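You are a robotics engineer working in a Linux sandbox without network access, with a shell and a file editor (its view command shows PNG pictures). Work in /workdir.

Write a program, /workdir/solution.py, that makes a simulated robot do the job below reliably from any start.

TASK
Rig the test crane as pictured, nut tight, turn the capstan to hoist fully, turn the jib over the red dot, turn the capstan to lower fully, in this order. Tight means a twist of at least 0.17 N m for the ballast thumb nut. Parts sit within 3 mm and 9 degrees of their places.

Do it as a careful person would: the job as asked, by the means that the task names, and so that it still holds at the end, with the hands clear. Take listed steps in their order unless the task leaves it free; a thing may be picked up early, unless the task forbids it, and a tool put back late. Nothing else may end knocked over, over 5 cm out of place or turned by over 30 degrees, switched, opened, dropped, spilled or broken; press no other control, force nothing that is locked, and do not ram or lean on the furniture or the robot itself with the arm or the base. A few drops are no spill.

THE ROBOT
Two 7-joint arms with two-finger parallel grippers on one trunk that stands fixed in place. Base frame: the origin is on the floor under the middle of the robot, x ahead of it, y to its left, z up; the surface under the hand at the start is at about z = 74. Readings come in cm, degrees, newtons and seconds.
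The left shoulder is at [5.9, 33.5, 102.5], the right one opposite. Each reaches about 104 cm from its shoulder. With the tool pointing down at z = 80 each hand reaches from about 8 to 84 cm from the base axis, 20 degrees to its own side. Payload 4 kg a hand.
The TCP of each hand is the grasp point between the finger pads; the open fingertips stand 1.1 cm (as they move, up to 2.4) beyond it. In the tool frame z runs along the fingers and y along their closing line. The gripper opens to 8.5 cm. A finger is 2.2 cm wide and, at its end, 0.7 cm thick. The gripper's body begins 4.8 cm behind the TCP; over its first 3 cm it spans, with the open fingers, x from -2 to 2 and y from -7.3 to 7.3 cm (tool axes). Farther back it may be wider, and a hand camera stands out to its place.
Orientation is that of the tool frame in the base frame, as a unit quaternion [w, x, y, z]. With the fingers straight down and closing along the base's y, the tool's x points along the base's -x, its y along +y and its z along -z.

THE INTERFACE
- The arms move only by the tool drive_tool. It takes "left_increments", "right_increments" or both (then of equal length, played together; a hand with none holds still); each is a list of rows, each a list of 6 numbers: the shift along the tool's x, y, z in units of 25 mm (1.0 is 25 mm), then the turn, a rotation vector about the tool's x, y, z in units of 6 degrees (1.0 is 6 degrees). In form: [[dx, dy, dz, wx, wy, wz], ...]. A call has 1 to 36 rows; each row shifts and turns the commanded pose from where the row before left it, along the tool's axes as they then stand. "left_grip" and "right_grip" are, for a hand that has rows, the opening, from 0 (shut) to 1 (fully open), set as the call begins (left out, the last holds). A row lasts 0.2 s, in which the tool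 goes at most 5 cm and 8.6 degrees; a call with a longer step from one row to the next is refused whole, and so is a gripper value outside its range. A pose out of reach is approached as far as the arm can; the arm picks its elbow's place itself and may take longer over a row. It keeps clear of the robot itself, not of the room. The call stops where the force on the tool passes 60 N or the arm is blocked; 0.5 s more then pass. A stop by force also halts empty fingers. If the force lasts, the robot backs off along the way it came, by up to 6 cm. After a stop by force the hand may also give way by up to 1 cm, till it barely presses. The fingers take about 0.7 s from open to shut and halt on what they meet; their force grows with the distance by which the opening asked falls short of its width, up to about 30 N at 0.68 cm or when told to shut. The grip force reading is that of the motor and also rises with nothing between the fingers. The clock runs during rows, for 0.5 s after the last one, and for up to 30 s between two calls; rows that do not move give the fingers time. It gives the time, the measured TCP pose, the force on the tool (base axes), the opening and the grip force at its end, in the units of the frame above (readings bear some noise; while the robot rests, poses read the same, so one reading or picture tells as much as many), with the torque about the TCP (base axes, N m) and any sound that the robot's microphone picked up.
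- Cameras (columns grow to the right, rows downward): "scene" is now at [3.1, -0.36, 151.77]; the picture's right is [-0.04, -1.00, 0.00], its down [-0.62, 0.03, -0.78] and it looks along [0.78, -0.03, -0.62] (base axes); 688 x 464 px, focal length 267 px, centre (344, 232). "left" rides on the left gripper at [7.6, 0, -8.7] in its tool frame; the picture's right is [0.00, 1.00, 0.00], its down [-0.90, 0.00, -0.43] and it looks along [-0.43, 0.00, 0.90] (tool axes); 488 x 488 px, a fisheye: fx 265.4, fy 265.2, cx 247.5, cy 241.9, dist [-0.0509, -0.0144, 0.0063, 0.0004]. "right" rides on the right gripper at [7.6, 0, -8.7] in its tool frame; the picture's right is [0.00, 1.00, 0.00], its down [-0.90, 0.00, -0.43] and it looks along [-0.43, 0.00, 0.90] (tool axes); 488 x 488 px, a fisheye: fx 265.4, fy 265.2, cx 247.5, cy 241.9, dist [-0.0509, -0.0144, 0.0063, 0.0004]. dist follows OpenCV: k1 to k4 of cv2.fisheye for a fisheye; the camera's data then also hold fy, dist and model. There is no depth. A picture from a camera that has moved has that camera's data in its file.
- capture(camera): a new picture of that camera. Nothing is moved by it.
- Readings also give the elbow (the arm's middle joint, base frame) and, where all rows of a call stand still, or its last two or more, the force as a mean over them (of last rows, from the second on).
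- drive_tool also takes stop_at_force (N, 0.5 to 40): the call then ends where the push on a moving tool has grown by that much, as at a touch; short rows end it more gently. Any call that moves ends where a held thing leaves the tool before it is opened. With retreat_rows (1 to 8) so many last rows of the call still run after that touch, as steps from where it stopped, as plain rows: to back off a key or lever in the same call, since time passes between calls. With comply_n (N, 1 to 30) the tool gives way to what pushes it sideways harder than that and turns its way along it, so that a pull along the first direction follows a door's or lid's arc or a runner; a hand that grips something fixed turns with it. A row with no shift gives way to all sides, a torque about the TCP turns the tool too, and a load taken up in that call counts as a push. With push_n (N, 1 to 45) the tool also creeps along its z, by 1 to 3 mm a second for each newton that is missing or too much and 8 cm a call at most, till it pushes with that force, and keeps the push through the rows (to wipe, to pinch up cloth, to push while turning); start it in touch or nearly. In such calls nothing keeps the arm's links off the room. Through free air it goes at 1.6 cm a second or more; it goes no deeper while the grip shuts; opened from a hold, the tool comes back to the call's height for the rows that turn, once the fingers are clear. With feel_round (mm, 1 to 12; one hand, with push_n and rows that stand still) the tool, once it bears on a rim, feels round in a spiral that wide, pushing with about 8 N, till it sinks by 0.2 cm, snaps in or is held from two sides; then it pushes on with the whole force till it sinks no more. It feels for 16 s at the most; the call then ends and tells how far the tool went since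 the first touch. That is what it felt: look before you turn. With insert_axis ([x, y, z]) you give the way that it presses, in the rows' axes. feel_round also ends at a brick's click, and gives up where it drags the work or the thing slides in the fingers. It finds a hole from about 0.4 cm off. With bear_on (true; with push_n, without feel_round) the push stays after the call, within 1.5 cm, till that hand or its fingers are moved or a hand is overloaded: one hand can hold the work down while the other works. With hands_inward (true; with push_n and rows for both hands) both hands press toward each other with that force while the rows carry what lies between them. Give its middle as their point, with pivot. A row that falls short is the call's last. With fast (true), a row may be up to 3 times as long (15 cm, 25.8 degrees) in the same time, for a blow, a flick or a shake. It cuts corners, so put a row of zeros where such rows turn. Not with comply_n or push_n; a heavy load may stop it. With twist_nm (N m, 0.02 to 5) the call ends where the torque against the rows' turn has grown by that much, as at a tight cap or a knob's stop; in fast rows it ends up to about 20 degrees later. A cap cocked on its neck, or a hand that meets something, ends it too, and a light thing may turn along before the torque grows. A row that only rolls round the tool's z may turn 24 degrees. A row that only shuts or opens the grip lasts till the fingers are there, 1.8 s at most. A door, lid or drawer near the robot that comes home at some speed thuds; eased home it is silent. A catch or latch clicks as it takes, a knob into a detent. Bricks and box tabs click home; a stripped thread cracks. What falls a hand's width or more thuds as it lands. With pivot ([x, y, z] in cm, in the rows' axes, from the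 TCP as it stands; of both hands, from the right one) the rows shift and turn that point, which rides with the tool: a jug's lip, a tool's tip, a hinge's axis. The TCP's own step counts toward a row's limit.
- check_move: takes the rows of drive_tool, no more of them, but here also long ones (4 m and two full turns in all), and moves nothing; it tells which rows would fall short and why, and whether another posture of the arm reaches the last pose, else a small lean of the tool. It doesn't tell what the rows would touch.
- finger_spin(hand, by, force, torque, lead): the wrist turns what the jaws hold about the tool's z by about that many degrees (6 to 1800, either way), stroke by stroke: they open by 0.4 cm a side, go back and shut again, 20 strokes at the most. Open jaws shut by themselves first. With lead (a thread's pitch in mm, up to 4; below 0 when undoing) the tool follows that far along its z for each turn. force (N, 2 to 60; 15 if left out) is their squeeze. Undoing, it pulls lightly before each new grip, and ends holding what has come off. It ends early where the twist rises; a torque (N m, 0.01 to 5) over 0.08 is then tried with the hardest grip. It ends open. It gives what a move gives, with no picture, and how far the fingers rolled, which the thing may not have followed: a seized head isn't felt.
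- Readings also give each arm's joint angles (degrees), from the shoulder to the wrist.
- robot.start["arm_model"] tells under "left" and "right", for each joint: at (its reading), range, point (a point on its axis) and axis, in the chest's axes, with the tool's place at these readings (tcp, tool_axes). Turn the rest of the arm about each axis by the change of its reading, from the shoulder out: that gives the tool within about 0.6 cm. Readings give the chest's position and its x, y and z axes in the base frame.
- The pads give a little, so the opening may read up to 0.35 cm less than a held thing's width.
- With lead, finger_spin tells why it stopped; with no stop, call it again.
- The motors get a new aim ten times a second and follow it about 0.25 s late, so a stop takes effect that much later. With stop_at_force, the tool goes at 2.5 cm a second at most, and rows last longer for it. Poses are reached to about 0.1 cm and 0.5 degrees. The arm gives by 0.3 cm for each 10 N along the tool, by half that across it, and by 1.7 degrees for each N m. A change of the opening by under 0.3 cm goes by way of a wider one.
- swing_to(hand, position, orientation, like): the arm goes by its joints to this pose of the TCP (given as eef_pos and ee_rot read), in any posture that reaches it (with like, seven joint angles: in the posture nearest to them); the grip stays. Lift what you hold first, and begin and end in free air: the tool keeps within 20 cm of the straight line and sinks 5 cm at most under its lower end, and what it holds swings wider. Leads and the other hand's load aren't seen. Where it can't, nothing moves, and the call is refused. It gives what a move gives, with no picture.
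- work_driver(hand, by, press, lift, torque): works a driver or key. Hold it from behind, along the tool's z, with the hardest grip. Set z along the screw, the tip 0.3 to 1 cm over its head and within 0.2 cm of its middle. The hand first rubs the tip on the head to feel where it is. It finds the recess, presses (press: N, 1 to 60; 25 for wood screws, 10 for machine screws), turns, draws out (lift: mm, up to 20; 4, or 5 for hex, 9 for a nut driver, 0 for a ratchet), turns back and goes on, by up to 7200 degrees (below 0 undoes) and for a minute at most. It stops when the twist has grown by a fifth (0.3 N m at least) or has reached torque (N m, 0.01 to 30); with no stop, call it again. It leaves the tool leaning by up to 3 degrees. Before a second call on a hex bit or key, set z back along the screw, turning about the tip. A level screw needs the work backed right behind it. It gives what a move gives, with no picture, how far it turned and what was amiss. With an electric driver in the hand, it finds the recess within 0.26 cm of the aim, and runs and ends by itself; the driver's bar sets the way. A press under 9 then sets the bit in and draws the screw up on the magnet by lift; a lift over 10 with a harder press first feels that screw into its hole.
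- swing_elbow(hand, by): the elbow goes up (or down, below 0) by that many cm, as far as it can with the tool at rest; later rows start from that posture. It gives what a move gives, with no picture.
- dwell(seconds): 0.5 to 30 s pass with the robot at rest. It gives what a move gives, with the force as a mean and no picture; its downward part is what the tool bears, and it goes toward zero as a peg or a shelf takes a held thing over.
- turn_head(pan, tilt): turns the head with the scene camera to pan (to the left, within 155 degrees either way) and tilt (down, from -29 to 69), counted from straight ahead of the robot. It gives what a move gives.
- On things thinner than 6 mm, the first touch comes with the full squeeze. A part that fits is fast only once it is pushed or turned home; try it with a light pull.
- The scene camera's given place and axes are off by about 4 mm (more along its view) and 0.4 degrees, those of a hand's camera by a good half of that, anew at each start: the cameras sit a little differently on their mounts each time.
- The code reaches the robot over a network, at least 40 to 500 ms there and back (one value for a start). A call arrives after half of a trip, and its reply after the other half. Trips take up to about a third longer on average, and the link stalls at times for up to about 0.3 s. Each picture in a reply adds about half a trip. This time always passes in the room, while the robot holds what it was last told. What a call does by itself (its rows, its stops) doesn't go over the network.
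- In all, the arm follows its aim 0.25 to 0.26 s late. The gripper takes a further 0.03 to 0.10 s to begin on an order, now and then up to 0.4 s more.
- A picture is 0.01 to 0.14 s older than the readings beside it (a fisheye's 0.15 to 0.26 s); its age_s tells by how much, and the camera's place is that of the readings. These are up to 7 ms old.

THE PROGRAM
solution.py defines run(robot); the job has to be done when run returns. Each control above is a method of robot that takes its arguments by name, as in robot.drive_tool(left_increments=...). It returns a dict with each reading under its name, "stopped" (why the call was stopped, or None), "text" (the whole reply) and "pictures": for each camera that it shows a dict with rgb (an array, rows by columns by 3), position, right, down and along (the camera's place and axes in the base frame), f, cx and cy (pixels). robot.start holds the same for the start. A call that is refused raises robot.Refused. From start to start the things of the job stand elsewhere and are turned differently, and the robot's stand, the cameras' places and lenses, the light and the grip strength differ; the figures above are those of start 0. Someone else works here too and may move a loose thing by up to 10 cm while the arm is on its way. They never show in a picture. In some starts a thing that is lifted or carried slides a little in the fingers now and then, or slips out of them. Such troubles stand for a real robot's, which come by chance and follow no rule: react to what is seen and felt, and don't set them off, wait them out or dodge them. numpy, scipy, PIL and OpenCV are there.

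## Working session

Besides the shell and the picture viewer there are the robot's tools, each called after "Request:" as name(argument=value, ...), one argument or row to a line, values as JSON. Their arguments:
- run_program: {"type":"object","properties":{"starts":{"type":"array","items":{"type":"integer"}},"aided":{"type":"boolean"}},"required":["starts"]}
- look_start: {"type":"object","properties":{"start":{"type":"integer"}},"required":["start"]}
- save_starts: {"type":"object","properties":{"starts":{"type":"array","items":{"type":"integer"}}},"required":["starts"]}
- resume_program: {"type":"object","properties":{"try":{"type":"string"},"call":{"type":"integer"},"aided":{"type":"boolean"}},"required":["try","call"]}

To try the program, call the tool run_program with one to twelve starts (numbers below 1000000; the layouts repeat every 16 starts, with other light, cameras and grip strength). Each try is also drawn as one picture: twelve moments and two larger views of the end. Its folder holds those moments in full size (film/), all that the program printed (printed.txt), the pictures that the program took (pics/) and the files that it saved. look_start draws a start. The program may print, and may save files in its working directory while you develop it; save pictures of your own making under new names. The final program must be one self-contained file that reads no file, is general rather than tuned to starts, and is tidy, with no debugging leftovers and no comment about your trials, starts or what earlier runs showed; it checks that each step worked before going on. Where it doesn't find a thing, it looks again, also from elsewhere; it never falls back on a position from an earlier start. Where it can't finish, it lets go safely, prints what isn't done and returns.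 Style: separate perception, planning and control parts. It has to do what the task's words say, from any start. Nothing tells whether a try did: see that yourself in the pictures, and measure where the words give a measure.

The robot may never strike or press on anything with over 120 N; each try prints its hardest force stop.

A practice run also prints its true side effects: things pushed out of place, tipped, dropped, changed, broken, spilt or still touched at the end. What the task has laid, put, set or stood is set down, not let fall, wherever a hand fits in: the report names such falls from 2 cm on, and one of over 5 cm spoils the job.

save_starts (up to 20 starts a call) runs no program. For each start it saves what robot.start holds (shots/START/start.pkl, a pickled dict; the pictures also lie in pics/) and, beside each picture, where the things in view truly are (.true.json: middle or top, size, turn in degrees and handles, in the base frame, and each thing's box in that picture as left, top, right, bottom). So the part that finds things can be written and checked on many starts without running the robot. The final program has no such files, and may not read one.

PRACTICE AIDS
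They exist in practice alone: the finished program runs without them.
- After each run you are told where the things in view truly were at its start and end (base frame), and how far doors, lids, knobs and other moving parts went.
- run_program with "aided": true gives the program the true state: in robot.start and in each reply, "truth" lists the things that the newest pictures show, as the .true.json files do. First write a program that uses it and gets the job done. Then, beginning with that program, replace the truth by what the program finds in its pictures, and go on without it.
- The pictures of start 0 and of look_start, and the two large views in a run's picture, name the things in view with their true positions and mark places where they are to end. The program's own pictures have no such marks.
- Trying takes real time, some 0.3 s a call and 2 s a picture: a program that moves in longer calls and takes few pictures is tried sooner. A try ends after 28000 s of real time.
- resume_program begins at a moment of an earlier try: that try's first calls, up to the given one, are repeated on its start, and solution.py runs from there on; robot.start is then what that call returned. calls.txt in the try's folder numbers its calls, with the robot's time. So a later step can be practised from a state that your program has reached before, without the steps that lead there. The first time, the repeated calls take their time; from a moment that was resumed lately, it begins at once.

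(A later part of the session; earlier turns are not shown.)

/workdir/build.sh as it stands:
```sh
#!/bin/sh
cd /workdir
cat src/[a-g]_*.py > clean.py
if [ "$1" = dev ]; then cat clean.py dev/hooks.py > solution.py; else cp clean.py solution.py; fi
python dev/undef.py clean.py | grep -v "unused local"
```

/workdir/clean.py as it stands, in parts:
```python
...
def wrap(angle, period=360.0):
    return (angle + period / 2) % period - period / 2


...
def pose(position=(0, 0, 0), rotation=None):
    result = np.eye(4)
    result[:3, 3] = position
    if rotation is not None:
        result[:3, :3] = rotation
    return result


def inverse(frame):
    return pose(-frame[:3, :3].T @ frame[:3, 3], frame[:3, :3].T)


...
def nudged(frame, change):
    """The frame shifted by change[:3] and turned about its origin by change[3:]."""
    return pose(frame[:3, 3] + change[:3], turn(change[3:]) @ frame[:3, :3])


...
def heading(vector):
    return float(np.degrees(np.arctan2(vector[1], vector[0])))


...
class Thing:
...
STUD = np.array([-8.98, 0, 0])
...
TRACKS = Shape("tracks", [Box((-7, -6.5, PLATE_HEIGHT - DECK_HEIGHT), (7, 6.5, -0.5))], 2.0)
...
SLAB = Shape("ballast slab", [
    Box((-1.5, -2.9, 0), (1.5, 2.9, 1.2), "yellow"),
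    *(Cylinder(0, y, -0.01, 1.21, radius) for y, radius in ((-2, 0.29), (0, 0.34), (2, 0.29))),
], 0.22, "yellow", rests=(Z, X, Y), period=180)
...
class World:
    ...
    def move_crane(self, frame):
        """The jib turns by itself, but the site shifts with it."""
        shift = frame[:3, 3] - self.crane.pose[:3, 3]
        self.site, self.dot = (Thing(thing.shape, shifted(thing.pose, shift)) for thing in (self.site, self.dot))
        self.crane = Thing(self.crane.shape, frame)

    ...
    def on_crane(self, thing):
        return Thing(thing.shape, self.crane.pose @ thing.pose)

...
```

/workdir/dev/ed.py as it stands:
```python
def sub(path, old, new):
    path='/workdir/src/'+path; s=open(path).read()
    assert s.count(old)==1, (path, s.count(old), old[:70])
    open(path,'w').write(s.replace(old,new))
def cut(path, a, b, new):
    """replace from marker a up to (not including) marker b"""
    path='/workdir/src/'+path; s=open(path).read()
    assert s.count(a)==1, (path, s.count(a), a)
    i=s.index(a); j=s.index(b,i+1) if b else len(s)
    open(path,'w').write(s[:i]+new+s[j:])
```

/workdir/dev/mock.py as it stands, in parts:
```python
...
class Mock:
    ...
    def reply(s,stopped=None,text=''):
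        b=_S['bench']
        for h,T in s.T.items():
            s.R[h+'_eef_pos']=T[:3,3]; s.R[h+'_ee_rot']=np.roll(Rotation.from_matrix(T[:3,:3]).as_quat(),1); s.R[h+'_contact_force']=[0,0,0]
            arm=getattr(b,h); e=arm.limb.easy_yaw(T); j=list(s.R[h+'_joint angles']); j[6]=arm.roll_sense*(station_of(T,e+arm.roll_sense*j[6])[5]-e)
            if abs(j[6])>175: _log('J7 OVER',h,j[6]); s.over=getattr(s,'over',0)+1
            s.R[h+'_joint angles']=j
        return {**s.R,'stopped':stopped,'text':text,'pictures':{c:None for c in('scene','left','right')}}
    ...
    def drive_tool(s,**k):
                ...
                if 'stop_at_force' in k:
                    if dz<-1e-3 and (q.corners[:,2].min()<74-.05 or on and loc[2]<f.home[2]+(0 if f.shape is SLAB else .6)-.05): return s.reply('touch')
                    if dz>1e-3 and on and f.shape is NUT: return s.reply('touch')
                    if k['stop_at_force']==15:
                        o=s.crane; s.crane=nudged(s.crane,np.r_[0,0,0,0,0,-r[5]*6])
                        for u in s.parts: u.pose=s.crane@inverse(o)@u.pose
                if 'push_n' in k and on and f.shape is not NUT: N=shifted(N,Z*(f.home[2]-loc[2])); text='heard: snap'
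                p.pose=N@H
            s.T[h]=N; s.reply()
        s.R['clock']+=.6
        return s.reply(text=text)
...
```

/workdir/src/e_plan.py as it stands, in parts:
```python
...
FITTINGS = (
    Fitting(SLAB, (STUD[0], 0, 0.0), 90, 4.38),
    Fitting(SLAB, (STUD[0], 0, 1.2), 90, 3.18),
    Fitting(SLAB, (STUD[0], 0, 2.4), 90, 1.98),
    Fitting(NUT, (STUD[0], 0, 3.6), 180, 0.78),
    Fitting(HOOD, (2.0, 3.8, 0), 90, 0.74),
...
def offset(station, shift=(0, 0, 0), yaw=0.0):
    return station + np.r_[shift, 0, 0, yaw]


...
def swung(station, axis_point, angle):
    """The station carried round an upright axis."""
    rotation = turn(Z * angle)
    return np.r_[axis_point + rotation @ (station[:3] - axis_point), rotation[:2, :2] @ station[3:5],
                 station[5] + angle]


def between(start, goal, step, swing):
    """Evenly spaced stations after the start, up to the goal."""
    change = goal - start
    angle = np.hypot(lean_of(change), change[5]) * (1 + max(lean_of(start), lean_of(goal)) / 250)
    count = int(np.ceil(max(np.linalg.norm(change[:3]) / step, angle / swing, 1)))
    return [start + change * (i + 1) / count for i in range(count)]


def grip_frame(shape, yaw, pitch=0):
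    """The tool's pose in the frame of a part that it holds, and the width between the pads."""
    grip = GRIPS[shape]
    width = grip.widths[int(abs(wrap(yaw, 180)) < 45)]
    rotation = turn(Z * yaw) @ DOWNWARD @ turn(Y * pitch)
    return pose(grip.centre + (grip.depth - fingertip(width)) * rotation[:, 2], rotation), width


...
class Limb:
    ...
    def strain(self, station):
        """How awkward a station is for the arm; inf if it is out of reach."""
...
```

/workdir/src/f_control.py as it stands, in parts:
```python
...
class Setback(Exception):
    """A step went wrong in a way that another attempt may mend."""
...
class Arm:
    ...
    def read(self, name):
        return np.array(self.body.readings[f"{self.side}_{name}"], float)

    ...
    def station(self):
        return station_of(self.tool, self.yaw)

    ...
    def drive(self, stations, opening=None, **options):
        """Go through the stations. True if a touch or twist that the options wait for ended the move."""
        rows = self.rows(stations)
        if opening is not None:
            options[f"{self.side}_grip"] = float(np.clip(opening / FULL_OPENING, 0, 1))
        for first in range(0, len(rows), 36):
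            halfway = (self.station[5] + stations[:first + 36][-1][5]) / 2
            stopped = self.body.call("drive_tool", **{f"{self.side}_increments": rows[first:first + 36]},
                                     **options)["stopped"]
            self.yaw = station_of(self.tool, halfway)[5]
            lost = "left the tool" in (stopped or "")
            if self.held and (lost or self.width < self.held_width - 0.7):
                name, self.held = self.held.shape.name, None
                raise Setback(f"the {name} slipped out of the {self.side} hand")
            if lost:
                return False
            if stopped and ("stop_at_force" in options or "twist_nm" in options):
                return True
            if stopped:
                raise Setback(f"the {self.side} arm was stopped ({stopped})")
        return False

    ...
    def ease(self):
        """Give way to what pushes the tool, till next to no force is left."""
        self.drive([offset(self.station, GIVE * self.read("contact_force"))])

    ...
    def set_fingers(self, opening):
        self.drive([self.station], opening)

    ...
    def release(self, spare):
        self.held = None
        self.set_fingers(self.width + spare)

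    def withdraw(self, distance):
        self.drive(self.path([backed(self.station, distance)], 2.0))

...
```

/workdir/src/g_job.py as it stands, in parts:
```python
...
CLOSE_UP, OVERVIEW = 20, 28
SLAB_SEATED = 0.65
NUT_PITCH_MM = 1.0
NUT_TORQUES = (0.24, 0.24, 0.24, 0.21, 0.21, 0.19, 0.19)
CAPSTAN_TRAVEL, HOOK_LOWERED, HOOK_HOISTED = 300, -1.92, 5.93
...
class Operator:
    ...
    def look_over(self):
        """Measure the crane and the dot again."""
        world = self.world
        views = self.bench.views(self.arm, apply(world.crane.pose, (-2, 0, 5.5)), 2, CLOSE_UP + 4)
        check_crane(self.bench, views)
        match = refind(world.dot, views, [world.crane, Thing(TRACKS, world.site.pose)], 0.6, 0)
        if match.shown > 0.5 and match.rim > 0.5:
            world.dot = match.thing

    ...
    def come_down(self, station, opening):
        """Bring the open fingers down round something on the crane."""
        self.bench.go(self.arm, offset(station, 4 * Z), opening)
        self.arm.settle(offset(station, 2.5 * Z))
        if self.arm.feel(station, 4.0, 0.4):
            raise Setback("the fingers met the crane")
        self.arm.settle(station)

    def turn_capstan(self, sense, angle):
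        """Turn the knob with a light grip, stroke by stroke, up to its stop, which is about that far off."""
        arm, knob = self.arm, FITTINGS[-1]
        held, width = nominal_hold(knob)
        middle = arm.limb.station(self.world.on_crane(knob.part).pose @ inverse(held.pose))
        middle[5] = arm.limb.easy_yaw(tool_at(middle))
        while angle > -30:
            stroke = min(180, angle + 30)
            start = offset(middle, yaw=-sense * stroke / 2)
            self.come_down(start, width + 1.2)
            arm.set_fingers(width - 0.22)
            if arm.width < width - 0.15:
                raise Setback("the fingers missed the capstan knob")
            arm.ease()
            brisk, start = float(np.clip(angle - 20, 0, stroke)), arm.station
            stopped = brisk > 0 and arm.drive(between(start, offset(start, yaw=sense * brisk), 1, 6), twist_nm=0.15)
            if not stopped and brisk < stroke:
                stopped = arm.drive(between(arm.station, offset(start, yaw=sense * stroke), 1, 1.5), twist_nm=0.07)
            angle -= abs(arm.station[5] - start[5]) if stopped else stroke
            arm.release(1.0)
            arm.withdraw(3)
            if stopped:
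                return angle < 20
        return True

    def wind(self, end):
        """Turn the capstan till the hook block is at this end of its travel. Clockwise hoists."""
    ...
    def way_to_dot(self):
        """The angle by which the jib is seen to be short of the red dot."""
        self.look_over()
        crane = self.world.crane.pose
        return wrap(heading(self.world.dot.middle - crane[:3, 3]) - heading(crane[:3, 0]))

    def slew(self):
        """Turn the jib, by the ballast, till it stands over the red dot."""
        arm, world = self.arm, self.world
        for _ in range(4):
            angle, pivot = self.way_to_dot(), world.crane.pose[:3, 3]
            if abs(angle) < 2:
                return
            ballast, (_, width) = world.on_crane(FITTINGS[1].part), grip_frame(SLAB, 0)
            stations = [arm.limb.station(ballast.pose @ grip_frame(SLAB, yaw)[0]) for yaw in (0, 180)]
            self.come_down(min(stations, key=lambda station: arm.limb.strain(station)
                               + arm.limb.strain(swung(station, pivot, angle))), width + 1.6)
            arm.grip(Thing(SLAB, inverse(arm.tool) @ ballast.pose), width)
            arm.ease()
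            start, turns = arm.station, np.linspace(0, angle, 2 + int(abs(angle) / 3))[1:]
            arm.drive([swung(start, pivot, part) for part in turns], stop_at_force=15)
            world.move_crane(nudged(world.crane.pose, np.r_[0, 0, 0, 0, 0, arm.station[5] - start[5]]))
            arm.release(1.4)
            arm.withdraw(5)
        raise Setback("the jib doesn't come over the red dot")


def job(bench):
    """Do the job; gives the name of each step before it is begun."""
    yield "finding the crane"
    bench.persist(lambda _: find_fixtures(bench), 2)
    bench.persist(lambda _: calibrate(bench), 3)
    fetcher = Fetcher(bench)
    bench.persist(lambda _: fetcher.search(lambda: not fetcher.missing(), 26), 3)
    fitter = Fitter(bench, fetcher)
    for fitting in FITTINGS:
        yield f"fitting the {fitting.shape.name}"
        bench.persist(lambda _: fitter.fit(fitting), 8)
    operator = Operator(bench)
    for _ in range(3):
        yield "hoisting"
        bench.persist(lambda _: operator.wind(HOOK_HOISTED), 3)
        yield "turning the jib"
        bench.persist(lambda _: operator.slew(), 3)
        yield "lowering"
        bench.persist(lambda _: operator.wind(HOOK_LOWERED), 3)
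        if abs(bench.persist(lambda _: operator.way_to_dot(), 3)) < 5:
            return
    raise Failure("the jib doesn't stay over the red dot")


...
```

```bash
cd /workdir && cat > /tmp/x.py <<'EOF'
from ed import *
sub('f_control.py','''            lost = "left the tool" in (stopped or "")
            if self.held and (lost or self.width < self.held_width - 0.7):
''','''            if self.held and self.width < self.held_width - 0.7:
''')
sub('f_control.py','''            if lost:
                return False
''','''            if stopped and not self.held and "left the tool" in stopped:
                return False
''')
cut('g_job.py','    def slew(self):','def job(bench)','''    def slew(self):
        """Turn the jib till it stands over the red dot, with the fingers loosely round the ballast."""
        arm, world = self.arm, self.world
        for _ in range(4):
            angle, pivot = self.way_to_dot(), world.crane.pose[:3, 3]
            if abs(angle) < 2:
                return
            ballast, (_, width) = world.on_crane(FITTINGS[1].part), grip_frame(SLAB, 0)
            stations = [arm.limb.station(ballast.pose @ grip_frame(SLAB, yaw)[0]) for yaw in (0, 180)]
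            self.come_down(min(stations, key=lambda station: arm.limb.strain(station)
                               + arm.limb.strain(swung(station, pivot, angle))), width + 2 * BALLAST_PLAY)
            lag = np.sign(angle) * np.degrees(BALLAST_PLAY / np.linalg.norm(STUD))
            start, turns = arm.station, np.linspace(0, angle + lag, 4 + int(abs(angle) / 2.5))[1:]
            arm.drive([swung(start, pivot, part) for part in turns], stop_at_force=10)
            world.move_crane(nudged(world.crane.pose, np.r_[0, 0, 0, 0, 0, arm.station[5] - start[5] - lag]))
            arm.release(0.8)
            arm.withdraw(5)
        raise Setback("the jib doesn't come over the red dot")


''')
sub('g_job.py','''SLAB_SEATED = 0.65
''','''SLAB_SEATED = 0.65
BALLAST_PLAY = 0.5
''')
cut('g_job.py','''            arm.set_fingers(width - 0.22)
''','''            arm.withdraw(3)
            if stopped:''','''            try:
                stopped = self.twist_knob(width, sense, stroke, angle - 20)
                angle -= abs(arm.station[5] - start[5]) if stopped else stroke
            finally:
                arm.release(1.0)
''')
sub('g_job.py','''    def turn_capstan(self, sense, angle):
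        """Turn the knob with a light grip, stroke by stroke, up to its stop, which is about that far off."""
''','''    def twist_knob(self, width, sense, stroke, brisk):
        """Give the knob one stroke with a light grip, briskly that far and then slowly. True at its stop."""
        arm = self.arm
        arm.set_fingers(width - 0.22)
        if arm.width < width - 0.15:
            raise Setback("the fingers missed the capstan knob")
        arm.ease()
        near, end = (offset(arm.station, yaw=sense * angle) for angle in (min(brisk, stroke), stroke))
        return (brisk > 0 and arm.drive(between(arm.station, near, 1, 6), twist_nm=0.15)
                or brisk < stroke and arm.drive(between(arm.station, end, 1, 1.5), twist_nm=0.07))

    def turn_capstan(self, sense, angle):
        """Turn the knob, stroke by stroke, up to its stop, which is about that far off. True if it is there."""
''')
EOF
PYTHONPATH=dev python3 /tmp/x.py && ./build.sh dev && sed -n '/def twist_knob/,/def way_to_dot/p' src/g_job.py
export OMP_NUM_THREADS=1 OPENBLAS_NUM_THREADS=1
python3 - <<'EOF'
s=open('/workdir/dev/mock.py').read()
s=s.replace("""            s.T[h]=N; s.reply()
""","""            if k.get('stop_at_force')==10:
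                o=s.crane; d=wrap(heading(N[:3,3]-o[:3,3])+180-heading(o[:3,0])); d=np.sign(d)*max(0,abs(d)-3.2); s.crane=nudged(s.crane,np.r_[0,0,0,0,0,d])
                for u in s.parts: u.pose=s.crane@inverse(o)@u.pose
            s.T[h]=N; s.reply()
""")
open('/workdir/dev/mock.py','w').write(s)
EOF
python3 dev/mock.py 2 | tail -6; grep -h -E "turn_capstan drive" runs/023_start{298,299,301}/log.txt | sed -E 's/ (left|right) joints allow[^|]*//; s/cpu=[0-9.]+ //; s/ j\[[^]]*\]//' | cut -c1-230
```

```text
unused globals ['run']
long lines []
    def twist_knob(self, width, sense, stroke, brisk):
        """Give the knob one stroke with a light grip, briskly that far and then slowly. True at its stop."""
        arm = self.arm
        arm.set_fingers(width - 0.22)
        if arm.width < width - 0.15:
            raise Setback("the fingers missed the capstan knob")
        arm.ease()
        near, end = (offset(arm.station, yaw=sense * angle) for angle in (min(brisk, stroke), stroke))
        return (brisk > 0 and arm.drive(between(arm.station, near, 1, 6), twist_nm=0.15)
                or brisk < stroke and arm.drive(between(arm.station, end, 1, 1.5), twist_nm=0.07))

    def turn_capstan(self, sense, angle):
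        """Turn the knob, stroke by stroke, up to its stop, which is about that far off. True if it is there."""
        arm, knob = self.arm, FITTINGS[-1]
        held, width = nominal_hold(knob)
        middle = arm.limb.station(self.world.on_crane(knob.part).pose @ inverse(held.pose))
        middle[5] = arm.limb.easy_yaw(tool_at(middle))
        while angle > -30:
            stroke = min(180, angle + 30)
            start = offset(middle, yaw=-sense * stroke / 2)
            self.come_down(start, width + 1.2)
            try:
                stopped = self.twist_knob(width, sense, stroke, angle - 20)
                angle -= abs(arm.station[5] - start[5]) if stopped else stroke
            finally:
                arm.release(1.0)
            arm.withdraw(3)
            if stopped:
                return angle < 20
        return True

    def wind(self, end):
        """Turn the capstan till the hook block is at this end of its travel. Clockwise hoists."""
        sense, at_stop = -1 if end == HOOK_HOISTED else 1, False
        for _ in range(5):
            self.look_over()
            angle = sense * (self.hook_height() - end) / (HOOK_HOISTED - HOOK_LOWERED) * CAPSTAN_TRAVEL
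            if at_stop and angle < 18:
                return
            at_stop = self.turn_capstan(sense, max(angle, 0))
        raise Setback("the hook block doesn't come to the end of its travel")

    def way_to_dot(self):
530 Now hoisting.
590 Now turning the jib.
621 Now lowering.
687 The crane is rigged and tested.
690 calls 646 pics 120 cpu 15
over 0
675 t=1010.6 wind>turn_capstan drive_tool r increm=31 twist_=0.15 -> [62.52, -14.1, 86.66, 0.26, -0.02, 297.9] F[-0.1, -0.3, -0.1] M[-0.03, 0.03, 0.05] w2.93
687 t=1030.7 wind>turn_capstan drive_tool r increm=18 twist_=0.15 -> [62.51, -14.05, 86.57, -0.35, 0.11, 1.38] F[0.0, -2.6, 0.9] M[-0.04, 0.0, 0.01] w2.99
688 t=1037.0 wind>turn_capstan drive_tool r increm=34 twist_=0.07 -> [62.47, -14.03, 86.57, -0.25, -0.05, -31.58] F[0.4, -0.7, -0.5] M[0.01, 0.0, 0.01] w2.91|stopped in row 24 (right hand): the torque grew by the amount asked; the
755 t=1127.9 wind>turn_capstan drive_tool r increm=31 twist_=0.15 -> [59.53, -19.09, 86.64, 0.12, 0.19, -243.6] F[-2.0, -1.5, -0.8] M[-0.01, 0.05, -0.02] w2.92
771 t=1151.5 wind>turn_capstan drive_tool r increm=17 twist_=0.15 -> [59.57, -19.11, 86.66, -0.21, -0.1, 50.93] F[0.1, 0.5, 0.0] M[0.05, 0.04, -0.02] w2.98
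772 t=1159.7 wind>turn_capstan drive_tool r increm=34 twist_=0.07 -> [59.69, -19.19, 86.68, -0.11, 0.4, 97.06] F[0.8, 0.1, 0.0] M[0.0, -0.03, -0.02] w2.91|stopped in row 32 (right hand): the torque grew by the amount asked; the co
576 t=894.2 wind>turn_capstan drive_tool r increm=31 twist_=0.15 -> [62.57, -24.06, 86.71, -0.22, 0.29, -70.3] F[-0.4, -3.4, 1.6] M[-0.02, 0.0, 0.0] w2.98
590 t=915.7 wind>turn_capstan drive_tool r increm=17 twist_=0.15 -> [62.58, -24.05, 86.64, -0.11, 0.01, -5.27] F[-2.7, -2.8, 1.1] M[0.01, 0.04, -0.01] w2.95
591 t=919.7 wind>turn_capstan drive_tool r increm=34 twist_=0.07 -> [62.58, -24.05, 86.63, -0.36, -0.03, -26.93] F[-0.6, -1.8, 0.5] M[-0.01, 0.01, 0.02] w2.95|stopped in row 17 (right hand): the torque grew by the amount asked; th
672 t=1023.6 wind>turn_capstan drive_tool r increm=31 twist_=0.15 -> [59.63, -29.22, 86.67, 0.21, -0.3, 106.83] F[2.8, -0.3, 2.0] M[0.01, 0.02, 0.01] w2.96
689 t=1048.0 wind>turn_capstan drive_tool r increm=16 twist_=0.15 -> [59.54, -29.2, 86.64, -0.25, 0.03, 37.56] F[-0.2, -0.1, 2.9] M[0.01, -0.01, -0.04] w2.90
690 t=1052.4 wind>turn_capstan drive_tool r increm=34 twist_=0.07 -> [59.56, -29.15, 86.63, -0.28, 0.23, 63.03] F[0.0, -1.1, -0.8] M[-0.01, -0.01, -0.02] w2.90|stopped in row 20 (right hand): the torque grew by the amount asked; t
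604 t=938.0 wind>turn_capstan drive_tool r increm=31 twist_=0.15 -> [62.34, -9.1, 86.65, 0.1, -0.06, -58.57] F[0.8, 0.6, -0.1] M[0.01, 0.02, -0.02] w2.91
615 t=957.7 wind>turn_capstan drive_tool r increm=18 twist_=0.15 -> [62.18, -9.12, 86.64, 0.12, -0.22, 4.7] F[1.8, 0.0, 1.0] M[-0.03, -0.02, 0.02] w3.02
616 t=961.5 wind>turn_capstan drive_tool r increm=34 twist_=0.07 -> [62.3, -9.1, 86.63, 0.08, -0.24, -15.74] F[0.3, -0.5, -0.6] M[-0.03, 0.0, -0.04] w3.02|stopped in row 16 (right hand): the torque grew by the amount asked; the co
689 t=1057.8 wind>turn_capstan drive_tool r increm=31 twist_=0.15 -> [59.59, -14.23, 86.66, -0.37, -0.18, -239.75] F[-1.6, -2.4, 0.3] M[-0.05, 0.02, 0.02] w2.89
701 t=1078.3 wind>turn_capstan drive_tool r increm=17 twist_=0.15 -> [59.47, -14.28, 86.61, 0.16, -0.31, 54.51] F[2.8, -0.9, -0.3] M[0.04, 0.04, -0.04] w2.99
702 t=1081.8 wind>turn_capstan drive_tool r increm=34 twist_=0.07 -> [59.46, -14.26, 86.62, 0.3, -0.21, 73.17] F[0.0, 0.1, -0.4] M[0.0, -0.01, -0.01] w2.99|stopped in row 15 (right hand): the torque grew by the amount asked; the c
```

```bash
cd /workdir && for d in runs/023_start*; do grep "refind red dot" $d/log.txt | sed -E 's/.*\[([0-9.]+), ([-0-9.]+), .*rim ([0-9.]+) shown ([0-9.]+)/\3\/\4/' | tr '\n' ' '; echo; done; sed -n 1,319p src/c_vision.py | sed -n '150,319p'
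```

```text
0.96/1.00 0.97/0.91 0.96/1.00 0.97/1.00 0.97/1.00 0.97/1.00 0.97/1.00 0.91/0.46 0.93/0.81 
0.97/1.00 0.97/0.93 0.97/1.00 0.98/1.00 0.97/1.00 0.98/1.00 0.98/1.00 0.90/0.47 0.91/1.00 
0.96/1.00 0.97/1.00 0.98/1.00 0.98/1.00 0.98/1.00 0.98/1.00 0.98/1.00 0.89/0.96 0.89/0.45 
0.97/1.00 0.97/0.97 0.97/1.00 0.98/1.00 0.98/1.00 0.98/1.00 0.98/1.00 0.92/1.00 0.92/1.00 
0.97/1.00 0.98/0.98 0.97/1.00 0.98/1.00 0.98/1.00 0.98/1.00 0.98/1.00 0.92/0.46 0.94/0.84 
0.97/1.00 0.98/0.92 0.97/1.00 0.98/1.00 0.98/1.00 0.98/1.00 0.98/1.00 0.91/1.00 0.91/1.00 
0.96/1.00 0.98/0.92 0.98/1.00 0.99/1.00 0.98/1.00 0.98/1.00 0.98/1.00 0.90/1.00 0.90/1.00 
0.97/1.00 0.97/0.92 0.95/1.00 0.97/1.00 0.97/1.00 0.97/1.00 0.97/1.00 0.91/0.46 0.93/0.86 
0.96/1.00 0.96/1.00 0.98/1.00 0.98/1.00 0.97/1.00 0.98/1.00 0.98/1.00 0.90/1.00 0.88/0.45 
0.96/1.00 0.97/1.00 0.98/1.00 0.98/1.00 0.98/1.00 0.98/1.00 0.98/1.00 0.91/1.00 0.91/1.00 
0.97/1.00 0.96/0.97 0.97/1.00 0.98/1.00 0.98/1.00 
0.97/1.00 0.98/1.00 0.97/1.00 0.98/1.00 0.98/1.00 0.98/1.00 0.98/1.00 0.88/0.97 0.89/1.00 
        slope = 2 * np.linalg.norm(ndimage.gaussian_filter1d(profiles, 1.0, 1, order=1, mode="nearest"), axis=-1)
        before, here, after = slope[:, :-2], slope[:, 1:-1], slope[:, 2:]
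        merit = ((here >= before) & (here > after)) * here * np.exp(-(offsets[1:-1] / reach) ** 2)
        best = np.arange(len(pixels)), merit.argmax(1)
        fraction = (before - after)[best] / np.minimum((before - 2 * here + after)[best], -1e-9) / 2
        return offsets[1:-1][best[1]] + fraction.clip(-1, 1) / 2, here[best] * (merit[best] > 0)


def gather(image, pixels, moves, offsets):
    """The image's values at each pixel (rows) once its point is shifted by each offset (columns)."""
    columns, rows = (np.float32(pixels[:, axis, None]) + np.float32(moves[:, :, axis]) @ np.float32(offsets.T)
                     for axis in (0, 1))
    pieces = [cv2.remap(image, columns[i:i + 30000], rows[i:i + 30000], cv2.INTER_LINEAR)
              for i in range(0, len(rows), 30000)]
    return np.concatenate(pieces) if pieces else rows


def rate(shape, poses, view, others, offsets):
    """The evidence for a shape in each of the poses (rows), shifted by each of the offsets (columns).
    Also, for the first of them, what was found and what was sought of its colour, rim and area."""
    def total(which, weights, values):
        return np.float32((which == np.arange(len(poses))[:, None]) * weights) @ values

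    which, patch, areas = shape.faces(view.eyes(poses))
    points = np.einsum("nij,nj->ni", poses[which, :3, :3], shape.patches[patch, 0]) + poses[which, :3, 3]
    seen = view.sees(points, others)
    scores, tally = np.zeros((len(poses), len(offsets))), np.zeros((3, 2))
    tally[2] = areas[seen].sum(), areas.sum()
    for colour in set(shape.colours[patch[seen]]) - {""}:
        mine = seen & (shape.colours[patch] == colour)
        found = total(which[mine], areas[mine], gather(view.colours[colour], *view.linearise(points[mine]), offsets))
        scores += found
        if colour in shape.cues:
            tally[0] += (found[0, 0] + areas[mine].sum()) / 2, areas[mine].sum()
    which, _, pixels, moves, normals, rim = view.outline(shape, poses, others)
    doubled = normals[:, 0] ** 2 - normals[:, 1] ** 2, 2 * normals.prod(1)
    edges = sum(gather(image, pixels, moves, offsets) * np.float32(part[:, None])
                for image, part in zip(view.edges, doubled))
    tally[1] = edges[rim, 0].sum(), rim.sum()
    weight = 0.3 * shape.radius * shape.spacing
    return scores + total(which, weight, edges - np.float32(0.1 + 0.3 * rim[:, None])), tally


@dataclass
class Match:
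    """How well pictures bear out a thing: a score, and the shares found of its colour, rim and area."""
    thing: Thing
    score: float
    colour: float
    rim: float
    shown: float


def judge(thing, views, others):
    scores, tallies = zip(*(rate(thing.shape, thing.pose[None], view, others, np.zeros((1, 3))) for view in views))
    found, sought = np.sum(tallies, 0).T
    return Match(thing, float(np.sum(scores)), *(found / (sought + 1e-6)))


def slack(shift, height, tilt, yaw):
    """How far a pose may be off, as standard deviations along and about the base's axes."""
    return np.array([shift, shift, height, tilt, tilt, yaw], float)


def adjust(things, slacks, views, others, reaches, mount=None, axes=np.eye(3)):
    """Shift and turn the things, and the mount if one is given, till their outlines lie on the edges
    in the views. reaches says how far off edges are looked for in each round (pixels)."""
    count = len(things) + (mount is not None)
    spread = np.concatenate([*slacks, *([slack(0.3, 0.3, 0.5, 0.5)] if mount else [])])
    gone, six_axes = np.zeros(6 * count), np.kron(np.eye(2), axes)
    for reach in reaches:
        slopes, gaps, weights = [np.zeros((0, 6 * count))], [np.zeros(0)], [np.zeros(0)]
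        for view, (index, thing) in itertools.product(views, enumerate(things)):
            rest = [*others, *things[:index], *things[index + 1:]]
            _, points, pixels, moves, normals, rim = view.outline(thing.shape, thing.pose[None], rest)
            if not len(points):
                continue
            gap, strength = view.find_edges(pixels, normals, reach)
            pull = np.einsum("nij,nj->ni", moves, normals)
            slope = np.zeros((len(points), count, 6))
            slope[:, index] = np.c_[pull, np.radians(np.cross(points - thing.middle, pull))] @ six_axes
            if mount is not None:
                slope[:, -1] = -np.c_[pull, np.radians(np.cross(points - view.eye, pull))] \
                    @ np.kron(np.eye(2), view.carrier[:3, :3])
            slopes.append(slope.reshape(len(points), -1))
            gaps.append(gap)
            weights.append(ramp(strength, 0.006, 0.04) * np.where(rim, 1.0, 0.4))
        slope, gap, weight = map(np.concatenate, (slopes, gaps, weights))
        change = np.zeros(6 * count)
        for _ in range(8):
            trust = weight / (1 + ((gap - slope @ change) / (reach / 5)) ** 2)
            change = np.linalg.solve(slope.T @ (slope * trust[:, None]) + np.diag(spread ** -2),
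                                     slope.T @ (trust * gap) - gone / spread ** 2)
        gone += change
        things = [thing.moved(six_axes @ part) for thing, part in zip(things, change.reshape(-1, 6))]
        if mount is not None:
            mount.frame = nudged(mount.frame, change[-6:])
    return things


def grid(span, spacing):
    """Level offsets that cover a square."""
    ticks = np.arange(-round(span / spacing), round(span / spacing) + 1) * spacing
    return np.stack(np.meshgrid(ticks, ticks, 0.0, indexing="ij"), -1).reshape(-1, 3)


def slide(shape, poses, view, others, span):
    """Each of the poses shifted level, within a span, to where the view bears it out best; and the scores."""
    poses = np.array(poses)
    for spacing in (max(span / 5, shape.spacing), shape.spacing / 2):
        offsets = grid(span, spacing)
        scores, _ = rate(shape, poses, view, others, offsets)
        poses[:, :3, 3] += offsets[scores.argmax(1)]
        span = 0.6 * spacing
    return poses, scores.max(1)


def unexplained(view, points, known):
    """Which of the points show in the view with no known thing in front of them or behind them."""
    free = view.sees(points)
    for thing in known:
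        free[free] = np.isinf(thing.blocks(view.eye, points[free] - view.eye))
    return free


def level_map(view, image, centre, span, height):
    """A square of points on a level at that height, and the image's values at them."""
    points = grid(span, MAP_SPACING) + (centre[0], centre[1], height)
    side = round(np.sqrt(len(points)))
    return points, lookup(image, view.project(points).reshape(side, side, 2))


def blobs(view, colour, centre, span, height, known):
    """Middles and areas of the unexplained patches of a colour, as they fall on a level; largest first."""
    points, values = level_map(view, view.colours[colour], centre, span + 5, height)
    marked = values > 0
    marked[marked] = unexplained(view, points[marked.ravel()], known)
    marked = ndimage.binary_opening(marked, np.ones((2, 2)))
    labels = (ndimage.label(ndimage.binary_dilation(marked, np.ones((3, 3))))[0] * marked).ravel()
    counts = np.bincount(labels)
    sums = np.stack([np.bincount(labels, column) for column in points.T], -1)
    found = [(sums[i] / counts[i], counts[i] * MAP_SPACING ** 2) for i in np.argsort(-counts) if i and counts[i]]
    return [(spot, area) for spot, area in found if np.abs(spot[:2] - centre[:2]).max() < span]


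def is_witness(view, point, first):
    """Whether a view is near enough to a point, and far enough round from the first, to tell how far off it is."""
    return np.linalg.norm(view.eye - point) < 42 and angle_between(view.eye - point, first.eye - point) > 12


def specks(views, centre, span, known):
    """Where the unexplained dark spots of the first view are in space, by the other views that show them
    too; the clearest first."""
    first, heights = views[0], TABLE + np.arange(0.3, 5.4, 0.15)
    points, values = level_map(first, first.spots, centre, span, TABLE + 2.5)
    peaks = (values == cv2.dilate(values, np.ones((7, 7)))) & (values > FAINTEST_SPOT)
    points = points[peaks.ravel()][np.argsort(-values[peaks])]
    found = []
    for point in points[unexplained(first, points, known)][:20]:
        line = first.eye + np.outer((heights - first.eye[2]) / (point[2] - first.eye[2]), point - first.eye)
        support, witnesses = np.zeros(len(line)), np.zeros(len(line))
        for view in views[1:]:
            if is_witness(view, point, first):
                seen = view.sees(line, known)
                support += seen * lookup(view.spots, view.project(line)[None])[0].clip(0, 4 * FAINTEST_SPOT)
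                witnesses += seen
        support /= witnesses + 0.3
        if support.max() > FAINTEST_SPOT:
            found.append((support.max(), line[support.argmax()]))
    return [point for _, point in sorted(found, key=lambda pair: -pair[0])]
```

```bash
cd /workdir && cat > /tmp/x.py <<'EOF'
from ed import *
sub('g_job.py','Thing(TRACKS, world.site.pose)], 0.6, 0)','Thing(TRACKS, world.site.pose)], 1.5, 0)')
sub('g_job.py','operator.wind(HOOK_HOISTED), 3)','operator.wind(HOOK_HOISTED), 5)')
sub('g_job.py','operator.slew(), 3)','operator.slew(), 5)')
sub('g_job.py','operator.wind(HOOK_LOWERED), 3)','operator.wind(HOOK_LOWERED), 5)')
EOF
PYTHONPATH=dev python3 /tmp/x.py && ./build.sh dev
```

```text
unused globals ['run']
long lines []
```

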